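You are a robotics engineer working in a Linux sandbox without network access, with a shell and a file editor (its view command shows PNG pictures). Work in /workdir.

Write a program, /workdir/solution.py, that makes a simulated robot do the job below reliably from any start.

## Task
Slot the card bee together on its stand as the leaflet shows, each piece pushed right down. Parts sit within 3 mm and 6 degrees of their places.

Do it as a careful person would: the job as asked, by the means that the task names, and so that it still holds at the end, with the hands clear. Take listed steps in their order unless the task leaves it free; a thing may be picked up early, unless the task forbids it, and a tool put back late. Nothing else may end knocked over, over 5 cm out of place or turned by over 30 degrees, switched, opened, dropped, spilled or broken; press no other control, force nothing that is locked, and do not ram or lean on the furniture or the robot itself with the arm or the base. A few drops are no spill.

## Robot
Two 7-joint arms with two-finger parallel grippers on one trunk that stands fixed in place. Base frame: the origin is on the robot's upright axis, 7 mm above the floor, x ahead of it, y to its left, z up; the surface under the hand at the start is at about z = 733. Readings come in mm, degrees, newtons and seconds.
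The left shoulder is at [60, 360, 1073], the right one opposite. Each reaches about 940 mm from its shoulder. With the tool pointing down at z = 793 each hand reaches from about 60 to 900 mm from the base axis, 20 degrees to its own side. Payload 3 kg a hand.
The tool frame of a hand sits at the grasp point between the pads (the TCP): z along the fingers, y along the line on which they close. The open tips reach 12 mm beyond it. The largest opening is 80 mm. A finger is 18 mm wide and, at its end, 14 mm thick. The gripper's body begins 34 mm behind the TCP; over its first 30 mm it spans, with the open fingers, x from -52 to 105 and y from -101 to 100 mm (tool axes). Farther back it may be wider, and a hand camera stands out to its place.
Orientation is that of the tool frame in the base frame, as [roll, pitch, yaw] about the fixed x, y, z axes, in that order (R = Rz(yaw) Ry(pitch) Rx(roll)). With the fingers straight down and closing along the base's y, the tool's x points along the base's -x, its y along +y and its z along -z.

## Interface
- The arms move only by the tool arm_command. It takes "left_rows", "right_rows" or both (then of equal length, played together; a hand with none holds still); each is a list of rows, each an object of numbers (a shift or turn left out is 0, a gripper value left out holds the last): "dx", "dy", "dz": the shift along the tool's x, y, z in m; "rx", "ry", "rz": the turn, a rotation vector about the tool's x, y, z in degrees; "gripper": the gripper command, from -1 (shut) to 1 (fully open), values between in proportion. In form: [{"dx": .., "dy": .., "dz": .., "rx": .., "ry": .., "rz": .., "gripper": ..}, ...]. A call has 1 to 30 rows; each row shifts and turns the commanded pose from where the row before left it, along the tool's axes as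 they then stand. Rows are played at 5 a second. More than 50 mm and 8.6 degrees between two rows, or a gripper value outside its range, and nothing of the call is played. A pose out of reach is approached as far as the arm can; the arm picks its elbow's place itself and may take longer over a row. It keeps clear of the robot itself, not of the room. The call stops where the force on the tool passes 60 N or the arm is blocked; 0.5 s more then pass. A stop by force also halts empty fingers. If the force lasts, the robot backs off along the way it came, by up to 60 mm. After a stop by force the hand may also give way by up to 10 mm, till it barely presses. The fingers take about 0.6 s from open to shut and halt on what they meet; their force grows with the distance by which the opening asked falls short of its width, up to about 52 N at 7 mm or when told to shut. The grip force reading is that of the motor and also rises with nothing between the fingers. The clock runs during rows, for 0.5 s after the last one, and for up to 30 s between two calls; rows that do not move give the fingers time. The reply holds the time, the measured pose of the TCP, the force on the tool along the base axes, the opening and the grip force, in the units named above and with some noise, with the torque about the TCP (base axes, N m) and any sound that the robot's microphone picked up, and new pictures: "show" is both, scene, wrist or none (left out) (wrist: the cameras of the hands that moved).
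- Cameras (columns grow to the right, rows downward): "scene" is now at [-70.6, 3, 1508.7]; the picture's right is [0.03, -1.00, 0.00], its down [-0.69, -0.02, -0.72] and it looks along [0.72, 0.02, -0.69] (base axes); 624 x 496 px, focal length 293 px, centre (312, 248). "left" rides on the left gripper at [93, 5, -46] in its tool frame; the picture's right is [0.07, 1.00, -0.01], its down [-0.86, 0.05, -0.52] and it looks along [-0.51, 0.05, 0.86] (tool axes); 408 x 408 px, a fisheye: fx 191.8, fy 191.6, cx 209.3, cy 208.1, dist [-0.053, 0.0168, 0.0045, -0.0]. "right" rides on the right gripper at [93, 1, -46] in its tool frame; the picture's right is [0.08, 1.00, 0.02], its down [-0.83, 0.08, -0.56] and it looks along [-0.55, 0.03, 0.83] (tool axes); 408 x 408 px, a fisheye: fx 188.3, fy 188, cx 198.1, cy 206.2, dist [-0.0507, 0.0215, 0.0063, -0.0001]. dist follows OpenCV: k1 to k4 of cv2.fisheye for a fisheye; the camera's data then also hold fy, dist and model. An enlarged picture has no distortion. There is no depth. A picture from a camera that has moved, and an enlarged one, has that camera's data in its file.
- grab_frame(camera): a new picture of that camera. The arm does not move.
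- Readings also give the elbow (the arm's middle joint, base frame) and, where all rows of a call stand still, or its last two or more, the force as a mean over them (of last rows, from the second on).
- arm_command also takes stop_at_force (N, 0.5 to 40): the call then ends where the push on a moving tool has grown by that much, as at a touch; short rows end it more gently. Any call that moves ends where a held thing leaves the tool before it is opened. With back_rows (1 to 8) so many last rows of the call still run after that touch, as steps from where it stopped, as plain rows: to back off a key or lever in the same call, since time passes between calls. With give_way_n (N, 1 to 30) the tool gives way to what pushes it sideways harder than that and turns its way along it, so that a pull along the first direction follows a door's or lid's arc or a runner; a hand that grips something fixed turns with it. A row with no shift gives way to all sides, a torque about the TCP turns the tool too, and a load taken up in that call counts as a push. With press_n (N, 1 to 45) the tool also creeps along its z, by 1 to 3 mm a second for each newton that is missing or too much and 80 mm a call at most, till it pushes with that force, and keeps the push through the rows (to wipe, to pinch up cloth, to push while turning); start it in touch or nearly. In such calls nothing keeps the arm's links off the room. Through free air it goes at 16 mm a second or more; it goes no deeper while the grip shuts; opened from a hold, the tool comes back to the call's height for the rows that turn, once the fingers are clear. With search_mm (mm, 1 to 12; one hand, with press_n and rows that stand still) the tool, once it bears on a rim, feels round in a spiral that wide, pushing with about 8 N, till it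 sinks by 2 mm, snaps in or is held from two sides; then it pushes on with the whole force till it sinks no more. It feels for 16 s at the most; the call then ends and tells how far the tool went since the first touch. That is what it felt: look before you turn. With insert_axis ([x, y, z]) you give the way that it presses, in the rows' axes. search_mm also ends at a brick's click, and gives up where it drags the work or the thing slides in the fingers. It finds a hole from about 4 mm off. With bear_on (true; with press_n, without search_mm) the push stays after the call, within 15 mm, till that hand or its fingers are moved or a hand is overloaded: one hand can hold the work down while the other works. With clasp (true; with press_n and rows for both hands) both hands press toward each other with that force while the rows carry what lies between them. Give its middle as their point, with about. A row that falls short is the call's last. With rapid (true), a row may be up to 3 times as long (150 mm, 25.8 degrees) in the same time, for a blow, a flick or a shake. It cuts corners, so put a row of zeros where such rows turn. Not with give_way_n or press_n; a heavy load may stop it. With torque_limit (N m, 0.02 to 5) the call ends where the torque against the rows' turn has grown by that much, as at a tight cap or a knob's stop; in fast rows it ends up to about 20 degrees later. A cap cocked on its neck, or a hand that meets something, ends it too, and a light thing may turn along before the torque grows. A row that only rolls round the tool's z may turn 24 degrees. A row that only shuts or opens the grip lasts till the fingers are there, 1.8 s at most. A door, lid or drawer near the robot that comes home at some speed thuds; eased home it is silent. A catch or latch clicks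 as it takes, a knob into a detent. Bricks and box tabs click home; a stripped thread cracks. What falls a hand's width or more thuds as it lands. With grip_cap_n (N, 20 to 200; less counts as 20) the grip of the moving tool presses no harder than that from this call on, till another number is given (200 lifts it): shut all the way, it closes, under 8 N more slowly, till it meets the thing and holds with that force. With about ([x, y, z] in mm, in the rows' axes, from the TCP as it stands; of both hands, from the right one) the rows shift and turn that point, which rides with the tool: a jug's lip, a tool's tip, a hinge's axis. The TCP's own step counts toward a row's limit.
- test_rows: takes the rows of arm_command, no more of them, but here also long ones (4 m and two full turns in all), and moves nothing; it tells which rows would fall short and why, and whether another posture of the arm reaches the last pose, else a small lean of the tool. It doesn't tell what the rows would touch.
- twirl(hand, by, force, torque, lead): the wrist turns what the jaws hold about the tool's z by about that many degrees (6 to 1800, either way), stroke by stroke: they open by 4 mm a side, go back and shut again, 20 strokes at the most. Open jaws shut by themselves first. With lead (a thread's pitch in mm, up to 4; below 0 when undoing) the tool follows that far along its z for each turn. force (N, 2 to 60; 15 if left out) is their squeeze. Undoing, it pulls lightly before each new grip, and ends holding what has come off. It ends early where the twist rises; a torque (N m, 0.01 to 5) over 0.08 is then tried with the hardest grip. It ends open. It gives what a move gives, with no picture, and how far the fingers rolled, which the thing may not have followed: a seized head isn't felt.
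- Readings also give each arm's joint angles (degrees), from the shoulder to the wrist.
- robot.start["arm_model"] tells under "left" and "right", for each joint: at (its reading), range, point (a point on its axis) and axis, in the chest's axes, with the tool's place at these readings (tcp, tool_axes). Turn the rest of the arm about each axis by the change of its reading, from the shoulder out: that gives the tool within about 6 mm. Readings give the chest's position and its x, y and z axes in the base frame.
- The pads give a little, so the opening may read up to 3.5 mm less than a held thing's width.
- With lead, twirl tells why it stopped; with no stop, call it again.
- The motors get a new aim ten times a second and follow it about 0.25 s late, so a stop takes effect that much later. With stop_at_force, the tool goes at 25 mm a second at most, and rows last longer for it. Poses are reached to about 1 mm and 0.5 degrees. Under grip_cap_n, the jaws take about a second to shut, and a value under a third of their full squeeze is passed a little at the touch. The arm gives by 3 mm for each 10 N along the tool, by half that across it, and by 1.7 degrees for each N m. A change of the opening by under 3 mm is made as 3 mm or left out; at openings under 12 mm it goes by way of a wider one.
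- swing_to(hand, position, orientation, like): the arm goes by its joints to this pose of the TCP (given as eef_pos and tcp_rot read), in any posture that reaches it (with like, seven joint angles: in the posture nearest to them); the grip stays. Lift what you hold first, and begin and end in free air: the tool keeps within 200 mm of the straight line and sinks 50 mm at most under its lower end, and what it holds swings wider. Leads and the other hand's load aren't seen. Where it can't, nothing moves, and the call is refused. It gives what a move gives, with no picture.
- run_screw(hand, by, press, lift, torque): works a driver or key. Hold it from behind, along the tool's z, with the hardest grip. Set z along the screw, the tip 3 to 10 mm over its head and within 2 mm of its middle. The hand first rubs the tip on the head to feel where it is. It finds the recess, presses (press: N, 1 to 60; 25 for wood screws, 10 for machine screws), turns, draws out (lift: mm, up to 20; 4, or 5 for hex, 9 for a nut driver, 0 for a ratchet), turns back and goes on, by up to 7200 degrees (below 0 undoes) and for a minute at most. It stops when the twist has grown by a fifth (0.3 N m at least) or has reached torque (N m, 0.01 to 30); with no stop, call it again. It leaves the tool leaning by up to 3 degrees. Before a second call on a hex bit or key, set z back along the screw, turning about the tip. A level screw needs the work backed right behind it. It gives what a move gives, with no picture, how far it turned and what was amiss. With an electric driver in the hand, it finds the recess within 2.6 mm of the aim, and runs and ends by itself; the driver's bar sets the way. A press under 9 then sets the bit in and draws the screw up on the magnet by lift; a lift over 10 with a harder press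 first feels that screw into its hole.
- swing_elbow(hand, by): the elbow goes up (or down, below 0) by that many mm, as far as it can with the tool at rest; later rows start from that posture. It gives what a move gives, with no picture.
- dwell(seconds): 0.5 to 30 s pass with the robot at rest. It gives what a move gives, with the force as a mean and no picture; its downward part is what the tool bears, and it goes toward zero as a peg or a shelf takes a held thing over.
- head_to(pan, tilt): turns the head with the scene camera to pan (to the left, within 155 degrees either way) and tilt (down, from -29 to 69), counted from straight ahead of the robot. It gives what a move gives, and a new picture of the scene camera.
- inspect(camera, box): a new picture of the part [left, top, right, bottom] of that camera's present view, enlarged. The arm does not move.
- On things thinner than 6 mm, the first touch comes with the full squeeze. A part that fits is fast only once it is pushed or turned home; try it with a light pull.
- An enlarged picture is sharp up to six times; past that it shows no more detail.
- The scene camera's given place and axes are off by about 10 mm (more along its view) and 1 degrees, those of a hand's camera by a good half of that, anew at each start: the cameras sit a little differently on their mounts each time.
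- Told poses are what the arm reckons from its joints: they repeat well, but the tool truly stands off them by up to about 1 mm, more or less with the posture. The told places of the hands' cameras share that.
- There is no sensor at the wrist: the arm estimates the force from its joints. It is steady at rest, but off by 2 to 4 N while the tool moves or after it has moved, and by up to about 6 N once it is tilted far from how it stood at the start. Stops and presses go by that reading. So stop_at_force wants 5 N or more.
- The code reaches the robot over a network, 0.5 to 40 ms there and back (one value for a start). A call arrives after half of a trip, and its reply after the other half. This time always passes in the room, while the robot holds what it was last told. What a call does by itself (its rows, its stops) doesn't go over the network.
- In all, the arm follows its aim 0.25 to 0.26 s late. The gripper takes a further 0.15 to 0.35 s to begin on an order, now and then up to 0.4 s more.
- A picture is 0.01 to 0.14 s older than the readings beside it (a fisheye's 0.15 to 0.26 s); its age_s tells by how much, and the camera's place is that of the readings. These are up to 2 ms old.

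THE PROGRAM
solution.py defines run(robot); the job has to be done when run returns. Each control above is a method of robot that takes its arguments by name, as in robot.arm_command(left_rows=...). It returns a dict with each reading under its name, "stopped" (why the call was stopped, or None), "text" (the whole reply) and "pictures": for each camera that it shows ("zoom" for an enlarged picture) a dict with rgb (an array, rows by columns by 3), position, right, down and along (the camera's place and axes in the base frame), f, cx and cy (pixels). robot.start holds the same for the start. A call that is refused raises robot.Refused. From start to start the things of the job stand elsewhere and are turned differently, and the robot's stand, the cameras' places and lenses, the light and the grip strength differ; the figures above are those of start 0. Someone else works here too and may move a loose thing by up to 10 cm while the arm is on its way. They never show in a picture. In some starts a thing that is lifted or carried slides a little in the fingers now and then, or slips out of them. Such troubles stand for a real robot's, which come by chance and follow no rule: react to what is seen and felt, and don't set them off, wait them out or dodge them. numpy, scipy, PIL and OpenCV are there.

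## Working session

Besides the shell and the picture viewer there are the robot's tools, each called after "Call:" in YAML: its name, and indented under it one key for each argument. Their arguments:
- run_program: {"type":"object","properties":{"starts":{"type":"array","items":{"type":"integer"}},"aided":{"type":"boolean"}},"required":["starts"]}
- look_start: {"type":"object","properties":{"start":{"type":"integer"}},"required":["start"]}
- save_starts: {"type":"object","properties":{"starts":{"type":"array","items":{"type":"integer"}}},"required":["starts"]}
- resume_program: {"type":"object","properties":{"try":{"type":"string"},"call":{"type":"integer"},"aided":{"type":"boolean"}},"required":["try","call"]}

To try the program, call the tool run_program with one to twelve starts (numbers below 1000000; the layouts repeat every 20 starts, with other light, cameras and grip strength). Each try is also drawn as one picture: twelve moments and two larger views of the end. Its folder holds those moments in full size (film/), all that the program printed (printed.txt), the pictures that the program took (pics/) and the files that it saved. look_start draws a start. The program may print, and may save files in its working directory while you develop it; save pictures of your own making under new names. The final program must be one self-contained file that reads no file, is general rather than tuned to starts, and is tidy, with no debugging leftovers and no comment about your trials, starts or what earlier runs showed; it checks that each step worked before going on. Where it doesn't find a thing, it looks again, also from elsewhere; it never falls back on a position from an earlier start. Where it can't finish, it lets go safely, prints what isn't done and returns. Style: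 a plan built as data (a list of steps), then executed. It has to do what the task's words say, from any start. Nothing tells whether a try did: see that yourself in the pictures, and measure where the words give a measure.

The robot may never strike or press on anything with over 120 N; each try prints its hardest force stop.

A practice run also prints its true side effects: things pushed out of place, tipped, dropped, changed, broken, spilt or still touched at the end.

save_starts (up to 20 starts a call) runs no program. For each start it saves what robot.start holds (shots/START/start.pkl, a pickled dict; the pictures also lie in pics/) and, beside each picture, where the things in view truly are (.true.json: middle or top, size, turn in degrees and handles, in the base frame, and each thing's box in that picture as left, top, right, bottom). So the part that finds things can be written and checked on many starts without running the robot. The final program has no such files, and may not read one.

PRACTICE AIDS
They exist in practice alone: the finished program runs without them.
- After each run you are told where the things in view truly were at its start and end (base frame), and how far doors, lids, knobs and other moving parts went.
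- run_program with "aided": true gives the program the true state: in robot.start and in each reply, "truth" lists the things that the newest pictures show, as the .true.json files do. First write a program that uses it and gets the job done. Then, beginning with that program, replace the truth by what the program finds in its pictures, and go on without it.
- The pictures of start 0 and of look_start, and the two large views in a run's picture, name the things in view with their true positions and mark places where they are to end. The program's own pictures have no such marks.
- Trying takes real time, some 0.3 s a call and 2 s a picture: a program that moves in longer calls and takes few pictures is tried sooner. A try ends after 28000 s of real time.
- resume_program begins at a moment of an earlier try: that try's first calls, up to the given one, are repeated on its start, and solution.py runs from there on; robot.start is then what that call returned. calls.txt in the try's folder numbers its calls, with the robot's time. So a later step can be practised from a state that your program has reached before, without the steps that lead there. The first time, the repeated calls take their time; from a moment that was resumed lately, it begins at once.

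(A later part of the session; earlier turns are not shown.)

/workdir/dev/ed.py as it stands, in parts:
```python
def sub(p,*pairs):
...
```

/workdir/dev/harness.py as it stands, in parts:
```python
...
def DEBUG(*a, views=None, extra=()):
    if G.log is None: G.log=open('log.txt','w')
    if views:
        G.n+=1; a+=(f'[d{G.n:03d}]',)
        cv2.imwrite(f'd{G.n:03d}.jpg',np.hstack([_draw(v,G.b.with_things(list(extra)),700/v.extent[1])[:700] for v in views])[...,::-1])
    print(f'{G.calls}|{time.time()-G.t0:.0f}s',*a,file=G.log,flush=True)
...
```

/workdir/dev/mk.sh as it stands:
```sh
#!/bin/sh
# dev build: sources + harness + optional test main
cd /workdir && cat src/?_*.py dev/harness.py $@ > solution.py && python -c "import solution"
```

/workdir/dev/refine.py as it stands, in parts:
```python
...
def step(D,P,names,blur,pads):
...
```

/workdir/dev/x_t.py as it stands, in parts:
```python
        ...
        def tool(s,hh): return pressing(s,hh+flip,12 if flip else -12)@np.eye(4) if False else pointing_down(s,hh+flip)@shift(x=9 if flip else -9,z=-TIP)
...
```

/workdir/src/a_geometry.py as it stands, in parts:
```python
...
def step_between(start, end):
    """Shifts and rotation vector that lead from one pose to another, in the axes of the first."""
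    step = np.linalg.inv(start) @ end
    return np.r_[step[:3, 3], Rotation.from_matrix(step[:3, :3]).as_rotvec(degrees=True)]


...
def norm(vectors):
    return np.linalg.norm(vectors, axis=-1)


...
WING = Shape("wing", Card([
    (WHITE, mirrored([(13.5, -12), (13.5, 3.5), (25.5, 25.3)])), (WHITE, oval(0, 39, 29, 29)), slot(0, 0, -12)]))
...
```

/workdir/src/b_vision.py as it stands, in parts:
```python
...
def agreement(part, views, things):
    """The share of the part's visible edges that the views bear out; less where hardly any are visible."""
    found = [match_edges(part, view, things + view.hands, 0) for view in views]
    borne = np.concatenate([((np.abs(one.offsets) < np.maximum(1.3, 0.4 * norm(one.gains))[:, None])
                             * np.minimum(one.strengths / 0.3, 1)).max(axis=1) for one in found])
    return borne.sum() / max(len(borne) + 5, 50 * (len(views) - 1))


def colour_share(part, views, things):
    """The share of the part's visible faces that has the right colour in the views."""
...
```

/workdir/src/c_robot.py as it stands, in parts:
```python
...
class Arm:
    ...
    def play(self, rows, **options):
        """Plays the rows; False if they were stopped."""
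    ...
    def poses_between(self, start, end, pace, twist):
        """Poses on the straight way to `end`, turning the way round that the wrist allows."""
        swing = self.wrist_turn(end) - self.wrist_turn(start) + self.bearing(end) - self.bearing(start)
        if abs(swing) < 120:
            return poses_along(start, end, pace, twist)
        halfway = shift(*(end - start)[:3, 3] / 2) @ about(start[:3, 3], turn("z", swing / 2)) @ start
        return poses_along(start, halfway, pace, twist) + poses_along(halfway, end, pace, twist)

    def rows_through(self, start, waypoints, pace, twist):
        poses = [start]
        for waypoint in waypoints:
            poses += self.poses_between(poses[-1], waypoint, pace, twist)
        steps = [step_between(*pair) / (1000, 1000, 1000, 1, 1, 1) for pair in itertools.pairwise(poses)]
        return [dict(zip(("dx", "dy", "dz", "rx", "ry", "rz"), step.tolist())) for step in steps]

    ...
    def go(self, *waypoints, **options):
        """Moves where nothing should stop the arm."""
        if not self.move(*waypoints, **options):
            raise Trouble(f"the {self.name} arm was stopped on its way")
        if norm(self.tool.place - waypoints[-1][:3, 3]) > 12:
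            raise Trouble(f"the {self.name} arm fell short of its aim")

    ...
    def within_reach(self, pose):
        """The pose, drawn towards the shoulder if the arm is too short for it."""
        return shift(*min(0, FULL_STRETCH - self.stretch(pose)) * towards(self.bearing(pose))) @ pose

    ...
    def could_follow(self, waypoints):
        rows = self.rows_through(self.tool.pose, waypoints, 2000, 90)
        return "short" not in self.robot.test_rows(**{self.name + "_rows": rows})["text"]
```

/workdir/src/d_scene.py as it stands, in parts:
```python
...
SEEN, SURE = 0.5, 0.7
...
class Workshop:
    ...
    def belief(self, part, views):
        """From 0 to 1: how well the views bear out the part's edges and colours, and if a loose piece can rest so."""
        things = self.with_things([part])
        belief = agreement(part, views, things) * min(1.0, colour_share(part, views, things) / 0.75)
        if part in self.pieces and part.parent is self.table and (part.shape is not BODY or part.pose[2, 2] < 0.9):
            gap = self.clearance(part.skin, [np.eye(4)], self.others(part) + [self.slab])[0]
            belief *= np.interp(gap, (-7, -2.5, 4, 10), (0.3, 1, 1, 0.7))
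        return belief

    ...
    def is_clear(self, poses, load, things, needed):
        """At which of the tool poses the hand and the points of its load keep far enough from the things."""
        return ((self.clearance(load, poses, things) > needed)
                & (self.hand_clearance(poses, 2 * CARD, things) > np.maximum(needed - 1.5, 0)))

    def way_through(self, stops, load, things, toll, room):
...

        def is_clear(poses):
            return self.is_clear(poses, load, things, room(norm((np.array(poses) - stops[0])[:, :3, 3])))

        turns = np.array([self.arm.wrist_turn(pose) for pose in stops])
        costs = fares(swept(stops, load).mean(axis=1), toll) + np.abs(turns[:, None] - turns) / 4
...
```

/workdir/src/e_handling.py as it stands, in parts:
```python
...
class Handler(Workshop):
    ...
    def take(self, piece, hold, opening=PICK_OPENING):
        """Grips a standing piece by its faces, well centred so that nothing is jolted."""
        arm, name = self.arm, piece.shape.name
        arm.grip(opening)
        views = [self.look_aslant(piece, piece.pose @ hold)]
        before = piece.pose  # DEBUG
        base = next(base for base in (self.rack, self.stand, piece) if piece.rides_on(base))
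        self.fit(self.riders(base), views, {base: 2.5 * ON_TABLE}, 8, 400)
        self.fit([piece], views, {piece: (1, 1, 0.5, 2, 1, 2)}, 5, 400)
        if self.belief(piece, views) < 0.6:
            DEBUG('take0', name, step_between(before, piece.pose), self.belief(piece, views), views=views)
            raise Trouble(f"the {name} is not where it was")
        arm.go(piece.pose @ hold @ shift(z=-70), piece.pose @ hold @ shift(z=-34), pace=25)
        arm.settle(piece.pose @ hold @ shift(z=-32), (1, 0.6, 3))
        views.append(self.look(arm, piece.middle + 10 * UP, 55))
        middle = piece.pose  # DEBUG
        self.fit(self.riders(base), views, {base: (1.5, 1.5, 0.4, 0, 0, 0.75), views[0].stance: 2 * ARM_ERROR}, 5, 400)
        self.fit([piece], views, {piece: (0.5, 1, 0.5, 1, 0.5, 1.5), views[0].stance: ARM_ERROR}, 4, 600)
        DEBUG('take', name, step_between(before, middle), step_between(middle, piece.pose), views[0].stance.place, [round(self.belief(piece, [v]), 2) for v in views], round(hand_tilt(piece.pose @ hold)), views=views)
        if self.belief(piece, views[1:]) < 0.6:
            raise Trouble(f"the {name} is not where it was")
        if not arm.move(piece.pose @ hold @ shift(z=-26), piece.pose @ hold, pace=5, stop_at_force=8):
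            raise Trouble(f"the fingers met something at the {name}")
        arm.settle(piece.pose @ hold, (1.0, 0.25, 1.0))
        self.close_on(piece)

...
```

```bash
cd /workdir && cat src/f_job.py
```

```text
# ---------------------------------------------------------------------------- building the bee

# A place in the bee: the kind of piece, the kind it is slotted onto, and where and how turned it sits there.
Joint = namedtuple("Joint", "shape host x z heading")
MIDDLE = Joint(LARGE_DISC, BODY, 0, 0, 90)
NEAT, PASSABLE = 0.6, 0.9
BEE_HEADING = -65.0
BEE_OUTLINE = np.array([(-103, 0, 0), (99, 0, 0), *itertools.product((-75, 0, 70), (-45, 45), [0])])


class Builder(Handler):
    """The steps of the job."""

    def __init__(self, robot):
        super().__init__(robot)
        self.site, self.stand_set = None, False
        self.vantage = Frame()
        self.mounted = {}

    # -- setting out the work

    @property
    def rack_drawn(self):
        return self.rack.local[:3, 3] - self.rack_home

    def best_layout(self):
        """How far to slide the rack, and a site for the stand, so that all is in reach and has room."""
        outline = BEE_OUTLINE * self.size.value
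        sites = self.table.pose @ table_poses(range(320, 760, 10), range(-400, 200, 10), [BEE_HEADING])
        outlines = swept(sites, outline)
        usable = ((self.arm.distance_to(outlines[:, 2:]).max(axis=1) < REACH)
                  & (self.off_rack(outlines + self.rack_drawn).min(axis=1) > 15))
        sites = self.stand.pose[None] if self.stand_set else sites[usable]
        outlines = swept(sites, outline)
        holders = self.rack.outside([(x, y + 10, 0) for _, x, y, *_ in STOCK])
        options = []
        for slide in itertools.product(range(0, -200, -20), range(0, 440, 20), [0]):
            if self.arm.distance_to(holders + slide).max() < REACH:
                gaps = self.off_rack(outlines - slide).min(axis=1)
                costs = (np.maximum(0, 260 - self.inland(sites[:, :3, 3])) + np.maximum(0, 130 - gaps) + 999 * (gaps < 85)
                         + 999 * (sites[:, 1, 3] > self.rack.place[1] + slide[1] - 250)
                         + (80 + 0.15 * norm(slide)) * any(slide)
                         + 3 * max(0, self.arm.distance_to(holders + slide).max() - REACH + 15))
                options.append((costs.min(), slide, np.argmin(costs)))
        cost, slide, index = min(options, default=(999, 0, 0))
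        if cost >= 999:
            raise Trouble("there is no room to build")
        return np.array(slide), sites[index]

    def slide_rack(self, slide, pace):
        """Slides the rack by the free strip along its front."""
        stock, home = self.riders(self.rack)[1:], self.rack.place

        def merit(way):
            return all(map(self.arm.reaches, way)), min(*self.hand_clearance(way[:1], 76, stock),
                                                        *self.hand_clearance(way[1:], 76, self.others(self.rack)))

        presses = [pressing(self.rack.outside((x, -114, 8)), heading_of(-self.rack.pose[:, 1]), lean)
                   for x in (52, 7, -38) for lean in (-10, -15, -20)]
        self.stroke(max(([press, shift(*slide) @ press] for press in presses), key=merit), 76, 5.5, pace)
        self.rack.local = shift(*slide) @ self.rack.local
        self.park(self.arm)
        self.refind(self.rack)

    def make_room(self):
        """Slides the rack if its pieces are out of reach or leave no good site for the stand."""
        self.park(self.helper)
        for _ in range(3):
            slide, self.site = self.best_layout()
            if not slide.any():
                return
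            self.slide_rack(slide, pace=2)
        raise Trouble("the rack does not slide")

    def return_rack(self):
        for _ in range(3):
            if norm(self.rack_drawn) < 25:
                return
            self.park(self.helper)
            self.slide_rack(-self.rack_drawn * (1 - 10 / norm(self.rack_drawn)), pace=5)
        raise Trouble("the rack does not slide")

    def set_stand(self):
        """Carries the stand by its block to the site."""
        arm, site = self.helper, self.site
        if self.stand.pose[:3, 0] @ site[:3, 0] < 0:
            self.stand.local = self.stand.local @ turn("z", 180)
        holds = [pointing_down((0, 0, 32 * self.size.value - 1), side) for side in (0, 180)]
        hold = min(holds, key=lambda hold: max(abs(arm.wrist_turn(pose @ hold)) for pose in (self.stand.pose, site)))
        self.park(self.arm)
        arm.grip(55)
        self.travel(arm, shift(z=70) @ self.stand.pose @ hold)
        view = self.look(arm, self.stand.middle, 75)
        self.fit([self.stand], [view], {self.stand: 2 * ON_TABLE, view.stance: ARM_ERROR}, 6)
        if self.belief(self.stand, [view]) < SEEN:
            raise Trouble("the stand is not where it was")
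        if not arm.move(self.stand.pose @ hold, pace=5, stop_at_force=10):
            raise Trouble("the fingers met something above the stand")
        arm.grip(0)
        if not 20 < arm.opening < 34:
            raise Trouble("the stand's block is not between the fingers")
        halfway = poses_along(self.stand.pose, site, norm(site[:3, 3] - self.stand.place) / 2 + 1, 360)[0]
        detour = max(0, 100 - self.off_rack(np.linspace(self.stand.place, site[:3, 3], 9)[2:]).min()) * self.rack.pose[:3, 0]
        carried = (arm.move(shift(z=4) @ arm.tool.pose, pace=2)
                   and arm.move(*(shift(z=4) @ pose @ hold for pose in (shift(*2 * detour) @ halfway, site)), pace=20, twist=5))
        arm.move(shift(z=(site @ hold)[2, 3] - arm.tool.place[2]) @ arm.tool.pose, pace=2, stop_at_force=10)
        stood = arm.tool.pose @ np.linalg.inv(hold)
        self.stand.local = shift(*stood[:2, 3]) @ turn("z", heading_of(stood[:, 0]))
        arm.grip(80)
        if not carried:
            raise Trouble("the stand did not get to its site")
        self.stand_set = True
        self.post_helper()

    def post_helper(self):
        """Puts the right hand where its camera sees the faces of all the bee's pieces."""
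        aim = self.stand.place + 75 * UP
        post = self.lookout(self.helper, aim, heading_of(self.stand.pose[:, 0]) - 45, 420, 0.55, -25)
        if np.abs(step_between(self.helper.tool.pose, post)).max() > 40:
            self.helper.grip(80)
            self.travel(self.helper, post)
            self.vantage = Frame()
            view = self.watch(self.stand.place + 45 * UP)
            self.fit(self.riders(self.stand), [view], {self.vantage: 3 * ARM_ERROR, self.stand: ON_TABLE}, 10, 600)
            DEBUG('post', self.vantage.place, self.belief(self.stand, [view]), views=[view])
            if self.belief(self.stand, [view]) < SEEN:
                raise Trouble("the stand is not where it was")

    def watch(self, target):
        view = self.look(self.helper, target, 95)
        view.stance = self.vantage
        return view

    # -- slotting a piece in

    def host_of(self, joint):
        return next(part for part in (self.stand, *self.mounted.values()) if part.shape is joint.host)

    def seats_of(self, joint):
        """Where the joint's piece belongs; all but the body are the same either way round."""
        seat = self.host_of(joint).pose @ shift(*np.multiply((joint.x, 0, joint.z), self.size.value))
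        return [seat @ turn("z", joint.heading + flip) for flip in ((0,) if joint.shape is BODY else (0, 180))]

    def seat_of(self, joint, piece):
        return max(self.seats_of(joint), key=lambda seat: seat[:3, 0] @ piece.pose[:3, 0])

    def misfit(self, joint, piece):
        return step_between(self.seat_of(joint, piece), piece.pose)

    def lead_of(self, joint):
        """How far above its seat the piece begins to enter."""
        skin = joint.host.skin
        mouth = skin[norm(skin[:, :2] - (joint.x, 0)) < 7, 2].max()
        return (mouth - joint.z - joint.shape.low[2]) * self.size.value

    def is_in_slot(self, joint, piece):
        miss = self.misfit(joint, piece)
        return piece in self.things and norm(miss[:2]) < 10 and abs(miss[2]) < self.lead_of(joint) - 5 and norm(miss[3:]) < 25

    def error_of(self, joint):
        """What share of the tolerance the mounted piece uses up; a wing also answers for its disc."""
        miss = self.misfit(joint, self.mounted[joint])
        return max(norm(miss[:2]) / 3, miss[2] / 2.2, norm(miss[3:]) / 6, joint.shape is WING and self.error_of(MIDDLE))

    def sight_joint(self, joint, piece):
        """Measures the held piece against its slot, with the cameras of both hands."""
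        host = self.host_of(joint)
        mouth = self.seat_of(joint, piece)[:3, 3] + (self.lead_of(joint) + piece.shape.low[2] * self.size.value) * UP
        views = [self.watch(mouth), self.look(self.arm, mouth, 75)]
        bee = [part for part in self.things if host.rides_on(part)]
        b = [self.stand.pose, piece.local, host.local, self.vantage.place]  # DEBUG
        self.fit(self.riders(self.stand), views, {self.stand: 2 * ON_TABLE, self.vantage: ARM_ERROR}, 7, 400)
        if self.try_poses(piece, views[:1], [piece.pose], 4 * IN_PLANE) < SURE:
            self.find(piece, views[:1], scatter(piece.pose, 20 * IN_PLANE, 5000), 3 * IN_PLANE)
        self.fit(bee + [piece], views, {**{part: PLAY for part in bee}, self.stand: (1, 1, 0.3, 0, 0, 0.5),
                                        piece: (1, 0.2, 1, 0.4, 1, 0.4), self.vantage: ARM_ERROR}, 2.5, 100)
        DEBUG('sight', step_between(b[0], self.stand.pose), step_between(b[1], piece.local), step_between(b[2], host.local), self.vantage.place - b[3], [round(self.belief(p, [v]), 2) for p in (host, piece) for v in views], views=views)
        for part in (host, piece):
            if self.belief(part, views) < 0.6:
                raise Trouble(f"the {part.shape.name} is not where it should be")

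    def above_seat(self, joint, piece, height):
        return self.seat_of(joint, piece) @ shift(z=height) @ np.linalg.inv(piece.local)

    def bring(self, joint, piece):
        """Carries the held piece to above its slot, clear of what is built so far."""
        top = max(thing.skin[:, 2].max() for thing in self.riders(self.stand))
        seats = self.seats_of(joint)
        tools = [seat @ np.linalg.inv(piece.local) for seat in seats]
        tool = max(tools, key=lambda tool: (self.arm.reaches(tool), self.merit_of(piece, tool, CARD) > -np.inf,
                                            min(norm(wrist_of(tool) - wrist_of(self.helper.tool.pose)), 240), -tool[0, 0]))
        self.carry(piece, shift(z=top + 22 - seats[0][2, 3] - piece.shape.low[2] * self.size.value) @ tool)
        self.sight_joint(joint, piece)
        self.arm.go(self.above_seat(joint, piece, self.misfit(joint, piece)[2]), pace=8, twist=4)

    def slot_in(self, joint, piece):
        """Lowers the held piece into its slot; where it catches, it is drawn out and measured anew."""
        arm, lead = self.arm, self.lead_of(joint)
        for _ in range(5):
            arm.move(self.above_seat(joint, piece, lead + 4), pace=5, stop_at_force=8)
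            self.check_grip(piece)
            self.sight_joint(joint, piece)
            arm.settle(self.above_seat(joint, piece, lead + 2))
            if arm.move(self.above_seat(joint, piece, lead - 10), pace=2, stop_at_force=7) and self.sink(joint, piece):
                return
        raise Trouble(f"the {piece.shape.name} does not go into its slot")

    def sink(self, joint, piece):
        """Slides the held piece down its slot till it is nearly home; False if it catches on the way."""
        self.arm.move(self.above_seat(joint, piece, 2.5), pace=4, twist=2, stop_at_force=9)
        self.check_grip(piece)
        DEBUG('sink', self.misfit(joint, piece))
        return self.misfit(joint, piece)[2] < 6

    def check_grip(self, piece):
        if not self.holding():
            raise Trouble(f"the {piece.shape.name} slipped out of the fingers")

    def push_home(self, joint, piece):
        """Pushes the held piece right down in its slot and lets go of it."""
        arm = self.arm
        if joint.shape is WING:  # the disc has play, and the wing draws it square
            self.mounted[MIDDLE].put(self.seat_of(MIDDLE, self.mounted[MIDDLE]), self.host_of(MIDDLE))
        arm.settle(self.above_seat(joint, piece, 1.5), (0.4, 0.3, 1.0))
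        free = arm.move(self.above_seat(joint, piece, -1.2), pace=1.5, stop_at_force=8)
        DEBUG('home', free, self.misfit(joint, piece), arm.force, arm.opening)
        self.check_grip(piece)
        piece.put(piece.pose, self.host_of(joint))
        self.mounted[joint] = piece
        arm.grip(RELEASE_OPENING)
        arm.go(arm.tool.pose @ shift(z=-26), pace=4)

    def sight_bee(self, views, pieces):
        bee = self.riders(self.stand)
        stances = {view.stance: ARM_ERROR for view in views[:-1]}
        self.fit(bee, views, {self.stand: 1.5 * ON_TABLE, **stances}, 5, 200)
        for piece in pieces:
            self.fit(self.riders(piece), views, {piece: (1, 1, 2, 2, 2, 4)}, 6, 400)
        self.fit(bee, views, {**{part: PLAY for part in bee}, self.stand: (1, 1, 0.3, 0, 0, 0.5), **stances}, 2, 1)

    def true_up(self, joint):
        """Looks whether the piece sits right down and square, and sets it right if not."""
        piece = self.mounted[joint]
        for tries_left in (3, 2, 1, 0):
            pose = min((piece.pose @ hold for hold in self.holds_on(piece, [0])),
                       key=lambda pose: (not self.arm.reaches(pose), pose[0, 0]))
            own = self.look_aslant(piece, pose)
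            views = [self.watch(piece.middle), own]
            self.sight_bee(views, [piece.parent] * (joint.shape is WING) + [piece])
            DEBUG('seated', self.misfit(joint, piece), joint.shape is WING and self.misfit(MIDDLE, piece.parent), [round(self.belief(p, views), 2) for p in self.riders(self.stand)], views=views)
            if self.belief(piece, views) < 0.6:
                self.lose(piece)
                raise Trouble(f"the {piece.shape.name} is not in its place")
            hold = self.best_hold(piece, [self.seat_of(joint, piece)]) if tries_left else None
            if self.error_of(joint) < (PASSABLE if hold is None else NEAT):
                return
            if hold is None:
                raise Trouble(f"the {piece.shape.name} does not sit true")
            self.take(piece, hold)
            del self.mounted[joint]
            if not self.sink(joint, piece):
                self.slot_in(joint, piece)
            self.push_home(joint, piece)

    def piece_for(self, joint):
        """The piece to use: the one in hand, one that has fallen on or by the bee, else the handiest."""
        spare = [piece for piece in self.pieces if piece.shape is joint.shape and piece not in self.mounted.values()]
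        return max(spare, key=lambda piece: (
            piece is self.held, piece in self.things, self.is_in_slot(joint, piece), self.off_bee(piece.middle) < 0,
            self.best_hold(piece, self.seats_of(joint)) is not None))

    def mount(self, joint):
        piece = self.mounted.get(joint) or self.piece_for(joint)
        self.post_helper()
        if piece is not self.held and self.is_in_slot(joint, piece):
            piece.put(piece.pose, self.host_of(joint))
            self.mounted[joint] = piece
        else:
            if piece is not self.held:
                if piece.parent is self.rack and self.arm.distance_to(piece.middle) > REACH + 12:
                    self.make_room()
                self.fetch(piece, self.seats_of(joint))
                self.post_helper()
            self.bring(joint, piece)
            self.slot_in(joint, piece)
            self.push_home(joint, piece)
        self.true_up(joint)

    def inspect_bee(self):
        """Looks the whole bee over from three sides and sets right what has shifted."""
        self.post_helper()
        for limit in (NEAT, PASSABLE, PASSABLE):
            aim = self.host_of(MIDDLE).middle + 15 * UP
            views = [self.look_from(self.arm, aim, heading, 260, 125) for heading in (95, 165)]
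            views.insert(0, self.watch(aim))
            self.sight_bee(views, [piece for piece in self.mounted.values() if piece.shape is not BODY])
            for joint, piece in self.mounted.items():
                DEBUG('  bee', piece.shape.name, self.misfit(joint, piece), round(self.belief(piece, views), 2))
            DEBUG('inspected', views=views)
            if min(self.belief(piece, views) for piece in self.mounted.values()) < 0.55:
                raise Trouble("a piece of the bee is not in its place")
            crooked = [joint for joint, piece in self.mounted.items()
                       if self.error_of(joint) > limit and not (joint is MIDDLE and self.riders(piece)[1:])]
            if not crooked:
                return
            for joint in crooked:
                self.true_up(joint)
        raise Trouble("the bee does not sit true")

    # -- after a mishap

    def lose(self, piece):
        for rider in self.riders(piece):
            super().lose(rider)
        self.mounted = {joint: piece for joint, piece in self.mounted.items() if piece in self.things}

    def back_off(self):
        """Frees both hands from the work; a piece that is still held stays in the fingers."""
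        self.arm.play([{}])
        self.helper.grip(80)
        for piece in self.pieces:
            if piece.parent is self.helper.tool or (piece is self.held and not self.holding()):
                self.lose(piece)
        for arm in (self.helper, self.arm):
            if arm.tool.place[2] < self.table.place[2] + 200:
                way = -arm.tool.pose[:3, 2] + (UP if self.held else 0)
                arm.move(shift(*45 * unit(way)) @ arm.tool.pose, pace=6)
            if arm is self.helper:
                self.park(arm)

    def recover(self):
        self.back_off()
        self.take_stock()

    def clear_hands(self):
        self.back_off()
        if self.held:
            self.lay_down(self.held)
        self.park_both()


Step = namedtuple("Step", "title action joint", defaults=[None])
PLAN = [
    Step("find the things", Builder.survey),
    Step("bring the rack within reach", Builder.make_room),
    Step("set out the stand", Builder.set_stand),
    Step("body into the stand", Builder.mount, Joint(BODY, STAND, 12, 75, 0)),
    Step("large disc onto the middle", Builder.mount, MIDDLE),
    Step("front yellow disc", Builder.mount, Joint(YELLOW_DISC, BODY, -24, 0, 90)),
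    Step("rear yellow disc", Builder.mount, Joint(YELLOW_DISC, BODY, 24, 0, 90)),
    Step("front small disc", Builder.mount, Joint(SMALL_DISC, BODY, -48, 0, 90)),
    Step("rear small disc", Builder.mount, Joint(SMALL_DISC, BODY, 48, 0, 90)),
    Step("feelers onto the head", Builder.mount, Joint(FEELERS, BODY, -88, 12, 90)),
    Step("check what the wings will cover", Builder.inspect_bee),
    Step("far wing", Builder.mount, Joint(WING, LARGE_DISC, 17, 22, 90)),
    Step("near wing", Builder.mount, Joint(WING, LARGE_DISC, -17, 22, 90)),
    Step("slide the rack back", Builder.return_rack),
    Step("check the whole bee", Builder.inspect_bee),
    Step("hands clear", Builder.clear_hands),
]
TRIES = 8


def run(robot):
    execute(Builder(robot), set())


def execute(builder, done):
    robot, failures, troubled = builder.robot, Counter(), False

    def open_steps():
        return [step for step in PLAN if step not in done or (step.joint and step.joint not in builder.mounted)]

    while open_steps() and max(failures.values(), default=0) < TRIES:
        step = open_steps()[0]
        try:
            STEP(builder, step.title, done, troubled)
            if troubled and done:
                builder.recover()
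            else:
                step.action(builder, *filter(None, [step.joint]))
                done.add(step)
            troubled = False
        except (Trouble, robot.Refused) as trouble:
            print(f"{step.title}: {trouble}")
            DEBUG('TROUBLE', trouble)
            failures[step] += 1
            troubled = True
    if open_steps():
        print("Not done:", "; ".join(step.title for step in open_steps()[:-1]))
        try:
            builder.clear_hands()
        except (Trouble, robot.Refused) as trouble:
            print("The hands could not be cleared:", trouble)
```

```bash
cd /workdir && cp -r src src_032 && grep -n "rows_through\|execute" dev/*.py dev/*.sh | head; python - <<'E'
import sys
sys.path.insert(0,'dev')
from ed import sub
sub('c_robot.py',
('    def rows_through','    def go('),
'''    def poses_through(self, waypoints, pace, twist):
        poses = [self.tool.pose]
        for waypoint in waypoints:
            poses += self.poses_between(poses[-1], waypoint, pace, twist)
        return poses[1:]

    def rows_through(self, waypoints, pace, twist):
        poses = [self.tool.pose, *self.poses_through(waypoints, pace, twist)]
        steps = [step_between(*pair) / (1000, 1000, 1000, 1, 1, 1) for pair in itertools.pairwise(poses)]
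        return [dict(zip(("dx", "dy", "dz", "rx", "ry", "rz"), step.tolist())) for step in steps]

    def move(self, *waypoints, pace=40.0, twist=8.0, **options):
        """Moves through the poses by `pace` mm and `twist` degrees a row; False if it was stopped."""
        way = map(self.within_reach, self.poses_through(waypoints, pace, twist))
        return self.play(self.rows_through(way, 1.2 * pace, 1.05 * twist), **options)

''',
"        rows = self.rows_through(self.tool.pose, waypoints, 2000, 90)","        rows = self.rows_through(waypoints, 2000, 90)")
sub('d_scene.py',
'''        def is_clear(poses):
            return self.is_clear(poses, load, things, room(norm((np.array(poses) - stops[0])[:, :3, 3])))
''','''        def is_clear(poses):
            poses = np.array([self.arm.within_reach(pose) for pose in poses])
            return self.is_clear(poses, load, things, room(norm((poses - stops[0])[:, :3, 3])))
''',
'''        belief = agreement(part, views, things) * min(1.0, colour_share(part, views, things) / 0.75)
''','''        belief = agreement(part, views, things) * min(1.0, colour_share(part, views, things) / 0.75)
        if part.shape is WING:  # white edges are faint against the table
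            belief *= 1.15
''')
sub('e_handling.py',
"        if self.belief(piece, views) < 0.6:\n            DEBUG('take0'","        if self.belief(piece, views) < SEEN:\n            DEBUG('take0'",
"        if self.belief(piece, views[1:]) < 0.6:","        if self.belief(piece, views[1:]) < SEEN:")
E
ls; ls tries 2>/dev/null | tail -3; cat dev/lg.sh; cat dev/res.sh
```

```text
dev/t_edge.py:14:                rows=L.rows_through(way,2000,100)
dev/x_res.py:7:    execute(b,done)
dev
pics
runs
shots
solution.py
src
src_032
start0
tmp
#!/bin/sh
# brief log: lg.sh RUN [from-call] [to-call]
grep -vE "sight \[|seated|home |take |  bee |route|changed by|straighten|odds|=====.*[^)]$| post " /workdir/runs/$1/log.txt | awk -F'|' -v a=${2:-0} -v b=${3:-99999} '$1>=a && $1<=b' | sed 's/; the commanded pose[^[]*/ /; s/stops so far: [0-9]*, the hardest at//; s/  */ /g; s/\.0,/,/g' | cut -c1-180
#!/bin/sh
# res.sh RUN CALL [STOP]
cd /workdir; (cat dev/x_res.py; echo "STATE='/workdir/runs/$1/state$2.pkl'; STOP=${3:-0}") > /tmp/x.py; sh dev/mk.sh /tmp/x.py
```

```bash
cd /workdir && grep -h "seek wing" runs/02[5-9]*/log.txt runs/03*/log.txt | sed 's/  */ /g' | awk '{print $(NF-1)}' | cut -c1-4 | sort | tr '\n' ' '; echo; grep -h "take wing" runs/03*/log.txt | grep -o "\[0\.[0-9]*, 0\.[0-9]*\]" | tr '\n' ' '; sh dev/mk.sh && echo built
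```

```text
0.95 
[0.85, 0.7] [0.85, 0.91] [0.84, 0.82] [0.86, 0.83] [0.7, 0.91] [0.74, 0.94] [0.8, 0.76] [0.81, 0.75] [0.77, 0.8] [0.77, 0.78] [0.88, 0.86] [0.89, 0.92] [0.92, 0.88] [0.9, 0.86] [0.63, 0.79] [0.63, 0.82] [0.87, 0.92] [0.88, 0.92] [0.71, 0.54] [0.69, 0.6] [0.69, 0.6] [0.69, 0.69] [0.9, 0.83] [0.9, 0.84] [0.9, 0.88] [0.85, 0.88] [0.83, 0.76] [0.8, 0.9] [0.88, 0.88] [0.91, 0.91] built
```

Call:
run_program:
  starts: [408,409,410,411,412,413,414,415,416,417]

```text
start 408: the program ran to its end; ended at 899 s after 593 calls; force stops 0; side effects: none; picture: runs/033_start408/film.png
truly, at the start (base frame, mm): bee stand middle [627.0, -340.0, 749.0], turned -56.0 degrees; card bee body middle [716.0, -77.0, 783.0], turned -103.0 degrees; small black card disc middle [594.0, 42.0, 765.0], turned 77.0 degrees; yellow card disc middle [572.0, -29.0, 771.0], turned 74.0 degrees; large black card disc middle [592.0, 7.0, 775.0], turned 77.0 degrees; yellow card disc middle [557.0, -110.0, 771.0], turned 86.0 degrees; small black card disc middle [565.0, -80.0, 765.0], turned 77.0 degrees; card wing middle [677.0, 3.0, 780.0], turned -103.0 degrees; card wing middle [659.0, -74.0, 780.0], turned -103.0 degrees; card feeler piece middle [611.0, -175.0, 771.0], turned 77.0 degrees; bee parts rack middle [628.0, -66.0, 746.0], turned -103.0 degrees; bee leaflet middle [875.0, -352.0, 867.0], turned -95.0 degrees
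truly, at the end (base frame, mm): bee stand middle [479.0, -198.0, 749.0], turned -95.0 degrees; card bee body middle [518.0, 485.0, 758.0], turned 144.0 degrees; small black card disc middle [556.0, 479.0, 760.0], turned -36.0 degrees; yellow card disc middle [538.0, 493.0, 765.0], turned -32.0 degrees; large black card disc middle [520.0, 504.0, 770.0], turned -34.0 degrees; yellow card disc middle [501.0, 516.0, 774.0], turned -35.0 degrees; small black card disc middle [484.0, 529.0, 779.0], turned 145.0 degrees; card wing middle [436.0, 448.0, 736.0], turned 47.0 degrees; card wing middle [657.0, 95.0, 780.0], turned -105.0 degrees; card feeler piece middle [600.0, 475.0, 763.0], turned -36.0 degrees
far wing: the wing is not where it should be
far wing: the wing is not where it should be
far wing: the wing is not where it should be
far wing: the stand is not where it was
far wing: the left arm fell short of its aim
body into the stand: the right arm did not get to its aim
body into the stand: the right arm did not get to its aim
body into the stand: the right arm did not get to its aim
body into the stand: the right arm did not get to its aim
body into the stand: the right arm did not get to its aim
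body into the stand: the right arm did not get to its aim
body into the stand: the right arm did not get to its aim
body into the stand: the right arm did not get to its aim
Not done: body into the stand; large disc onto the middle; front yellow disc; rear yellow disc; front small disc; rear small disc; feelers onto the head; far wing; near wing; slide the rack back; check the whole bee

start 409: the program ran to its end; ended at 517 s after 405 calls; force stops 0; side effects: none; picture: runs/033_start409/film.png
truly, at the start (base frame, mm): bee stand middle [597.0, -219.0, 763.0], turned -88.0 degrees; card bee body middle [749.0, 76.0, 798.0], turned -99.0 degrees; small black card disc middle [608.0, 200.0, 779.0], turned -101.0 degrees; yellow card disc middle [598.0, 102.0, 786.0], turned 81.0 degrees; large black card disc middle [598.0, 133.0, 789.0], turned 71.0 degrees; yellow card disc middle [585.0, 16.0, 786.0], turned 81.0 degrees; small black card disc middle [598.0, 46.0, 779.0], turned 94.0 degrees; card wing middle [702.0, 156.0, 795.0], turned -99.0 degrees; card wing middle [689.0, 74.0, 795.0], turned -99.0 degrees; card feeler piece middle [648.0, -36.0, 785.0], turned -99.0 degrees; bee parts rack middle [656.0, 79.0, 759.0], turned -99.0 degrees; bee leaflet middle [897.0, -155.0, 880.0], turned -102.0 degrees; crimper frame middle [836.0, -283.0, 1431.0], turned -96.0 degrees
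truly, at the end (base frame, mm): bee stand middle [442.0, -229.0, 763.0], turned -65.0 degrees; card bee body middle [442.0, -228.0, 804.0], turned -65.0 degrees; small black card disc middle [428.0, -198.0, 822.0], turned -65.0 degrees; yellow card disc middle [437.0, -219.0, 822.0], turned 115.0 degrees; large black card disc middle [447.0, -240.0, 823.0], turned 114.0 degrees; yellow card disc middle [456.0, -261.0, 822.0], turned 115.0 degrees; small black card disc middle [466.0, -283.0, 822.0], turned 115.0 degrees; card wing middle [461.0, -234.0, 869.0], turned -67.0 degrees; card wing middle [432.0, -247.0, 869.0], turned -66.0 degrees; card feeler piece middle [411.0, -162.0, 850.0], turned -65.0 degrees

start 410: the program ran to its end; ended at 725 s after 518 calls; force stops 0; side effects: none; picture: runs/033_start410/film.png
truly, at the start (base frame, mm): bee stand middle [709.0, -172.0, 746.0], turned -87.0 degrees; card bee body middle [801.0, 133.0, 780.0], turned -94.0 degrees; small black card disc middle [658.0, 204.0, 762.0], turned 96.0 degrees; yellow card disc middle [665.0, 127.0, 769.0], turned -83.0 degrees; large black card disc middle [668.0, 171.0, 772.0], turned 95.0 degrees; yellow card disc middle [676.0, 44.0, 769.0], turned 96.0 degrees; small black card disc middle [665.0, 91.0, 762.0], turned 114.0 degrees; card wing middle [750.0, 196.0, 777.0], turned -84.0 degrees; card wing middle [759.0, 117.0, 777.0], turned -84.0 degrees; card feeler piece middle [753.0, -4.0, 768.0], turned -84.0 degrees; bee parts rack middle [726.0, 113.0, 743.0], turned -84.0 degrees
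truly, at the end (base frame, mm): bee stand middle [561.0, -134.0, 746.0], turned -65.0 degrees; card bee body middle [561.0, -133.0, 786.0], turned -65.0 degrees; small black card disc middle [547.0, -103.0, 803.0], turned 115.0 degrees; yellow card disc middle [557.0, -124.0, 804.0], turned -65.0 degrees; large black card disc middle [566.0, -144.0, 804.0], turned 115.0 degrees; yellow card disc middle [575.0, -165.0, 804.0], turned 115.0 degrees; small black card disc middle [584.0, -185.0, 803.0], turned 115.0 degrees; card wing middle [580.0, -137.0, 848.0], turned -65.0 degrees; card wing middle [551.0, -151.0, 848.0], turned -66.0 degrees; card feeler piece middle [532.0, -69.0, 831.0], turned -66.0 degrees
body into the stand: the left arm was stopped on its way

start 411: the program ran to its end; ended at 536 s after 404 calls; force stops 0; side effects: none; picture: runs/033_start411/film.png
truly, at the start (base frame, mm): bee stand middle [672.0, -213.0, 756.0], turned -95.0 degrees; card bee body middle [736.0, 70.0, 790.0], turned -99.0 degrees; small black card disc middle [597.0, 170.0, 772.0], turned 93.0 degrees; yellow card disc middle [586.0, 97.0, 778.0], turned 81.0 degrees; large black card disc middle [593.0, 140.0, 782.0], turned 81.0 degrees; yellow card disc middle [584.0, 19.0, 778.0], turned 83.0 degrees; small black card disc middle [578.0, 65.0, 772.0], turned 78.0 degrees; card wing middle [690.0, 150.0, 787.0], turned -99.0 degrees; card wing middle [677.0, 68.0, 787.0], turned -99.0 degrees; card feeler piece middle [637.0, -50.0, 778.0], turned 72.0 degrees; bee parts rack middle [644.0, 73.0, 752.0], turned -99.0 degrees; bee leaflet middle [912.0, -143.0, 873.0], turned -94.0 degrees
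truly, at the end (base frame, mm): bee stand middle [442.0, -230.0, 756.0], turned -65.0 degrees; card bee body middle [441.0, -229.0, 796.0], turned -66.0 degrees; small black card disc middle [427.0, -198.0, 815.0], turned 114.0 degrees; yellow card disc middle [437.0, -219.0, 815.0], turned 114.0 degrees; large black card disc middle [446.0, -240.0, 815.0], turned 116.0 degrees; yellow card disc middle [456.0, -262.0, 815.0], turned 114.0 degrees; small black card disc middle [466.0, -283.0, 815.0], turned 114.0 degrees; card wing middle [461.0, -233.0, 861.0], turned -65.0 degrees; card wing middle [432.0, -248.0, 861.0], turned -66.0 degrees; card feeler piece middle [411.0, -163.0, 843.0], turned 114.0 degrees

start 412: the program ran to its end; ended at 637 s after 460 calls; force stops 0; side effects: none; picture: runs/033_start412/film.png
truly, at the start (base frame, mm): bee stand middle [690.0, -244.0, 758.0], turned -112.0 degrees; card bee body middle [796.0, 28.0, 796.0], turned -99.0 degrees; small black card disc middle [648.0, 140.0, 776.0], turned 77.0 degrees; yellow card disc middle [629.0, 49.0, 783.0], turned 80.0 degrees; large black card disc middle [647.0, 114.0, 786.0], turned 77.0 degrees; yellow card disc middle [618.0, -46.0, 783.0], turned 84.0 degrees; small black card disc middle [625.0, 11.0, 776.0], turned -99.0 degrees; card wing middle [745.0, 115.0, 792.0], turned -99.0 degrees; card wing middle [731.0, 26.0, 792.0], turned -99.0 degrees; card feeler piece middle [681.0, -82.0, 782.0], turned 89.0 degrees; bee parts rack middle [694.0, 32.0, 753.0], turned -99.0 degrees
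truly, at the end (base frame, mm): bee stand middle [522.0, -152.0, 758.0], turned -66.0 degrees; card bee body middle [521.0, -151.0, 802.0], turned -65.0 degrees; small black card disc middle [506.0, -118.0, 822.0], turned 115.0 degrees; yellow card disc middle [516.0, -141.0, 823.0], turned 114.0 degrees; large black card disc middle [527.0, -164.0, 823.0], turned 112.0 degrees; yellow card disc middle [537.0, -187.0, 823.0], turned 115.0 degrees; small black card disc middle [548.0, -210.0, 822.0], turned -65.0 degrees; card wing middle [543.0, -157.0, 873.0], turned -68.0 degrees; card wing middle [511.0, -170.0, 873.0], turned -65.0 degrees; card feeler piece middle [488.0, -79.0, 853.0], turned 115.0 degrees

start 413: the program ran to its end; ended at 587 s after 419 calls; force stops 0; side effects: none; picture: runs/033_start413/film.png
truly, at the start (base frame, mm): bee stand middle [629.0, -161.0, 747.0], turned -76.0 degrees; card bee body middle [686.0, 142.0, 781.0], turned -78.0 degrees; small black card disc middle [528.0, 176.0, 763.0], turned 110.0 degrees; yellow card disc middle [549.0, 105.0, 769.0], turned 119.0 degrees; large black card disc middle [542.0, 136.0, 773.0], turned 110.0 degrees; yellow card disc middle [585.0, 4.0, 769.0], turned 103.0 degrees; small black card disc middle [565.0, 66.0, 763.0], turned 110.0 degrees; card wing middle [620.0, 189.0, 778.0], turned -70.0 degrees; card wing middle [647.0, 114.0, 778.0], turned -70.0 degrees; card feeler piece middle [656.0, 13.0, 769.0], turned 112.0 degrees; bee parts rack middle [616.0, 103.0, 743.0], turned -70.0 degrees
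truly, at the end (base frame, mm): bee stand middle [464.0, -225.0, 747.0], turned -65.0 degrees; card bee body middle [464.0, -224.0, 786.0], turned -65.0 degrees; small black card disc middle [450.0, -195.0, 804.0], turned -65.0 degrees; yellow card disc middle [460.0, -215.0, 805.0], turned -65.0 degrees; large black card disc middle [469.0, -236.0, 805.0], turned -65.0 degrees; yellow card disc middle [479.0, -256.0, 805.0], turned -66.0 degrees; small black card disc middle [488.0, -276.0, 804.0], turned -65.0 degrees; card wing middle [455.0, -242.0, 849.0], turned -65.0 degrees; card wing middle [484.0, -229.0, 849.0], turned -66.0 degrees; card feeler piece middle [434.0, -161.0, 832.0], turned -65.0 degrees

start 414: the program ran to its end; ended at 1773 s after 1051 calls; force stops 0; side effects: none; picture: runs/033_start414/film.png
truly, at the start (base frame, mm): bee stand middle [738.0, -195.0, 761.0], turned -53.0 degrees; card bee body middle [796.0, 79.0, 796.0], turned -90.0 degrees; small black card disc middle [646.0, 152.0, 778.0], turned 96.0 degrees; yellow card disc middle [655.0, 66.0, 784.0], turned 96.0 degrees; large black card disc middle [650.0, 109.0, 787.0], turned 96.0 degrees; yellow card disc middle [663.0, -20.0, 784.0], turned 96.0 degrees; small black card disc middle [649.0, 34.0, 778.0], turned 89.0 degrees; card wing middle [741.0, 142.0, 793.0], turned -84.0 degrees; card wing middle [749.0, 61.0, 793.0], turned -84.0 degrees; card feeler piece middle [736.0, -64.0, 783.0], turned 82.0 degrees; bee parts rack middle [715.0, 58.0, 757.0], turned -84.0 degrees
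truly, at the end (base frame, mm): bee stand middle [560.0, -111.0, 761.0], turned -65.0 degrees; card bee body middle [560.0, -110.0, 802.0], turned -65.0 degrees; small black card disc middle [649.0, 335.0, 778.0], turned 96.0 degrees; yellow card disc middle [658.0, 249.0, 784.0], turned 96.0 degrees; large black card disc middle [565.0, -121.0, 820.0], turned 114.0 degrees; yellow card disc middle [555.0, -101.0, 820.0], turned 115.0 degrees; small black card disc middle [652.0, 217.0, 778.0], turned 90.0 degrees; card wing middle [744.0, 325.0, 793.0], turned -84.0 degrees; card wing middle [752.0, 244.0, 793.0], turned -84.0 degrees; card feeler piece middle [739.0, 119.0, 783.0], turned 82.0 degrees
body into the stand: the left arm was stopped on its way
large disc onto the middle: the left arm was stopped on its way
large disc onto the middle: the left arm was stopped on its way
front yellow disc: the yellow disc is not where it was
front yellow disc: the yellow disc is not in its place
front yellow disc: the yellow disc is not in its place
front yellow disc: the yellow disc is not in its place
front yellow disc: the yellow disc is not in its place
front yellow disc: the yellow disc is not in its place
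front yellow disc: the yellow disc is not in its place
front yellow disc: the yellow disc is not where it was
Not done: front yellow disc; rear yellow disc; front small disc; rear small disc; feelers onto the head; check what the wings will cover; far wing; near wing; slide the rack back; check the whole bee

start 415: the program ran to its end; ended at 617 s after 439 calls; force stops 0; side effects: none; picture: runs/033_start415/film.png
truly, at the start (base frame, mm): bee stand middle [677.0, -206.0, 752.0], turned -94.0 degrees; card bee body middle [778.0, 146.0, 787.0], turned -73.0 degrees; small black card disc middle [594.0, 182.0, 769.0], turned 108.0 degrees; yellow card disc middle [622.0, 111.0, 775.0], turned 111.0 degrees; large black card disc middle [608.0, 140.0, 779.0], turned 108.0 degrees; yellow card disc middle [650.0, 13.0, 775.0], turned 108.0 degrees; small black card disc middle [636.0, 56.0, 769.0], turned 108.0 degrees; card wing middle [691.0, 194.0, 784.0], turned -72.0 degrees; card wing middle [718.0, 114.0, 784.0], turned -72.0 degrees; card feeler piece middle [744.0, -1.0, 775.0], turned 107.0 degrees; bee parts rack middle [685.0, 103.0, 748.0], turned -72.0 degrees
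truly, at the end (base frame, mm): bee stand middle [676.0, -265.0, 752.0], turned -69.0 degrees; card bee body middle [677.0, -264.0, 793.0], turned -69.0 degrees; small black card disc middle [848.0, -183.0, 738.0], turned 64.0 degrees; yellow card disc middle [674.0, -253.0, 813.0], turned -66.0 degrees; large black card disc middle [683.0, -276.0, 813.0], turned 111.0 degrees; yellow card disc middle [691.0, -298.0, 813.0], turned -70.0 degrees; small black card disc middle [699.0, -320.0, 812.0], turned 110.0 degrees; card wing middle [415.0, 289.0, 787.0], turned 93.0 degrees; card wing middle [367.0, 346.0, 760.0], turned 94.0 degrees; card feeler piece middle [402.0, 558.0, 738.0], turned -3.0 degrees; bee parts rack middle [444.0, 362.0, 748.0], turned 93.0 degrees
feelers onto the head: the body is not where it should be
feelers onto the head: the stand was not found again
front small disc: the stand is not where it was
front small disc: the stand is not where it was
front small disc: the stand is not where it was
front small disc: the stand is not where it was
front small disc: the stand is not where it was
front small disc: the stand is not where it was
front small disc: the stand is not where it was
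front small disc: the stand is not where it was
Not done: front small disc; feelers onto the head; check what the wings will cover; far wing; near wing; slide the rack back; check the whole bee

start 416: the program ran to its end; ended at 534 s after 407 calls; force stops 0; side effects: none; picture: runs/033_start416/film.png
truly, at the start (base frame, mm): bee stand middle [676.0, -115.0, 746.0], turned -70.0 degrees; card bee body middle [744.0, 213.0, 782.0], turned -78.0 degrees; small black card disc middle [580.0, 285.0, 763.0], turned 97.0 degrees; yellow card disc middle [591.0, 186.0, 770.0], turned -78.0 degrees; large black card disc middle [575.0, 238.0, 773.0], turned 97.0 degrees; yellow card disc middle [604.0, 89.0, 770.0], turned 102.0 degrees; small black card disc middle [608.0, 132.0, 763.0], turned 95.0 degrees; card wing middle [671.0, 273.0, 779.0], turned -78.0 degrees; card wing middle [688.0, 191.0, 779.0], turned -78.0 degrees; card feeler piece middle [681.0, 61.0, 769.0], turned 110.0 degrees; bee parts rack middle [654.0, 184.0, 743.0], turned -78.0 degrees; crimper frame middle [899.0, -136.0, 1412.0], turned -84.0 degrees; bee leaflet middle [924.0, 4.0, 863.0], turned -82.0 degrees; top plate middle [880.0, -332.0, 1376.0], turned -84.0 degrees
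truly, at the end (base frame, mm): bee stand middle [511.0, -170.0, 746.0], turned -66.0 degrees; card bee body middle [511.0, -169.0, 788.0], turned -65.0 degrees; small black card disc middle [496.0, -138.0, 807.0], turned 114.0 degrees; yellow card disc middle [506.0, -160.0, 807.0], turned -65.0 degrees; large black card disc middle [516.0, -181.0, 807.0], turned 115.0 degrees; yellow card disc middle [526.0, -203.0, 807.0], turned -66.0 degrees; small black card disc middle [535.0, -224.0, 807.0], turned 114.0 degrees; card wing middle [531.0, -174.0, 854.0], turned -65.0 degrees; card wing middle [501.0, -188.0, 854.0], turned -65.0 degrees; card feeler piece middle [480.0, -102.0, 835.0], turned -65.0 degrees

start 417: the program ran to its end; ended at 833 s after 596 calls; force stops 0; side effects: none; picture: runs/033_start417/film.png
truly, at the start (base frame, mm): bee stand middle [696.0, -200.0, 748.0], turned -112.0 degrees; card bee body middle [870.0, 67.0, 785.0], turned -100.0 degrees; small black card disc middle [728.0, 208.0, 766.0], turned 68.0 degrees; yellow card disc middle [701.0, 105.0, 773.0], turned 76.0 degrees; large black card disc middle [712.0, 150.0, 776.0], turned 76.0 degrees; yellow card disc middle [679.0, 14.0, 773.0], turned 76.0 degrees; small black card disc middle [690.0, 59.0, 766.0], turned 76.0 degrees; card wing middle [816.0, 151.0, 782.0], turned -104.0 degrees; card wing middle [795.0, 65.0, 782.0], turned -104.0 degrees; card feeler piece middle [740.0, -47.0, 772.0], turned 76.0 degrees; bee leaflet middle [991.0, -210.0, 864.0], turned -98.0 degrees; bee parts rack middle [760.0, 74.0, 744.0], turned -104.0 degrees
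truly, at the end (base frame, mm): bee stand middle [584.0, -110.0, 748.0], turned -75.0 degrees; card bee body middle [583.0, -109.0, 792.0], turned -75.0 degrees; small black card disc middle [572.0, -74.0, 811.0], turned 105.0 degrees; yellow card disc middle [579.0, -98.0, 812.0], turned 105.0 degrees; large black card disc middle [586.0, -122.0, 812.0], turned 105.0 degrees; yellow card disc middle [592.0, -146.0, 812.0], turned 105.0 degrees; small black card disc middle [599.0, -170.0, 811.0], turned 105.0 degrees; card wing middle [600.0, -117.0, 862.0], turned -76.0 degrees; card wing middle [567.0, -126.0, 861.0], turned -74.0 degrees; card feeler piece middle [561.0, -34.0, 841.0], turned -75.0 degrees
feelers onto the head: the left arm was stopped on its way
check the whole bee: the stand is not where it was
check the whole bee: the stand is not where it was
```

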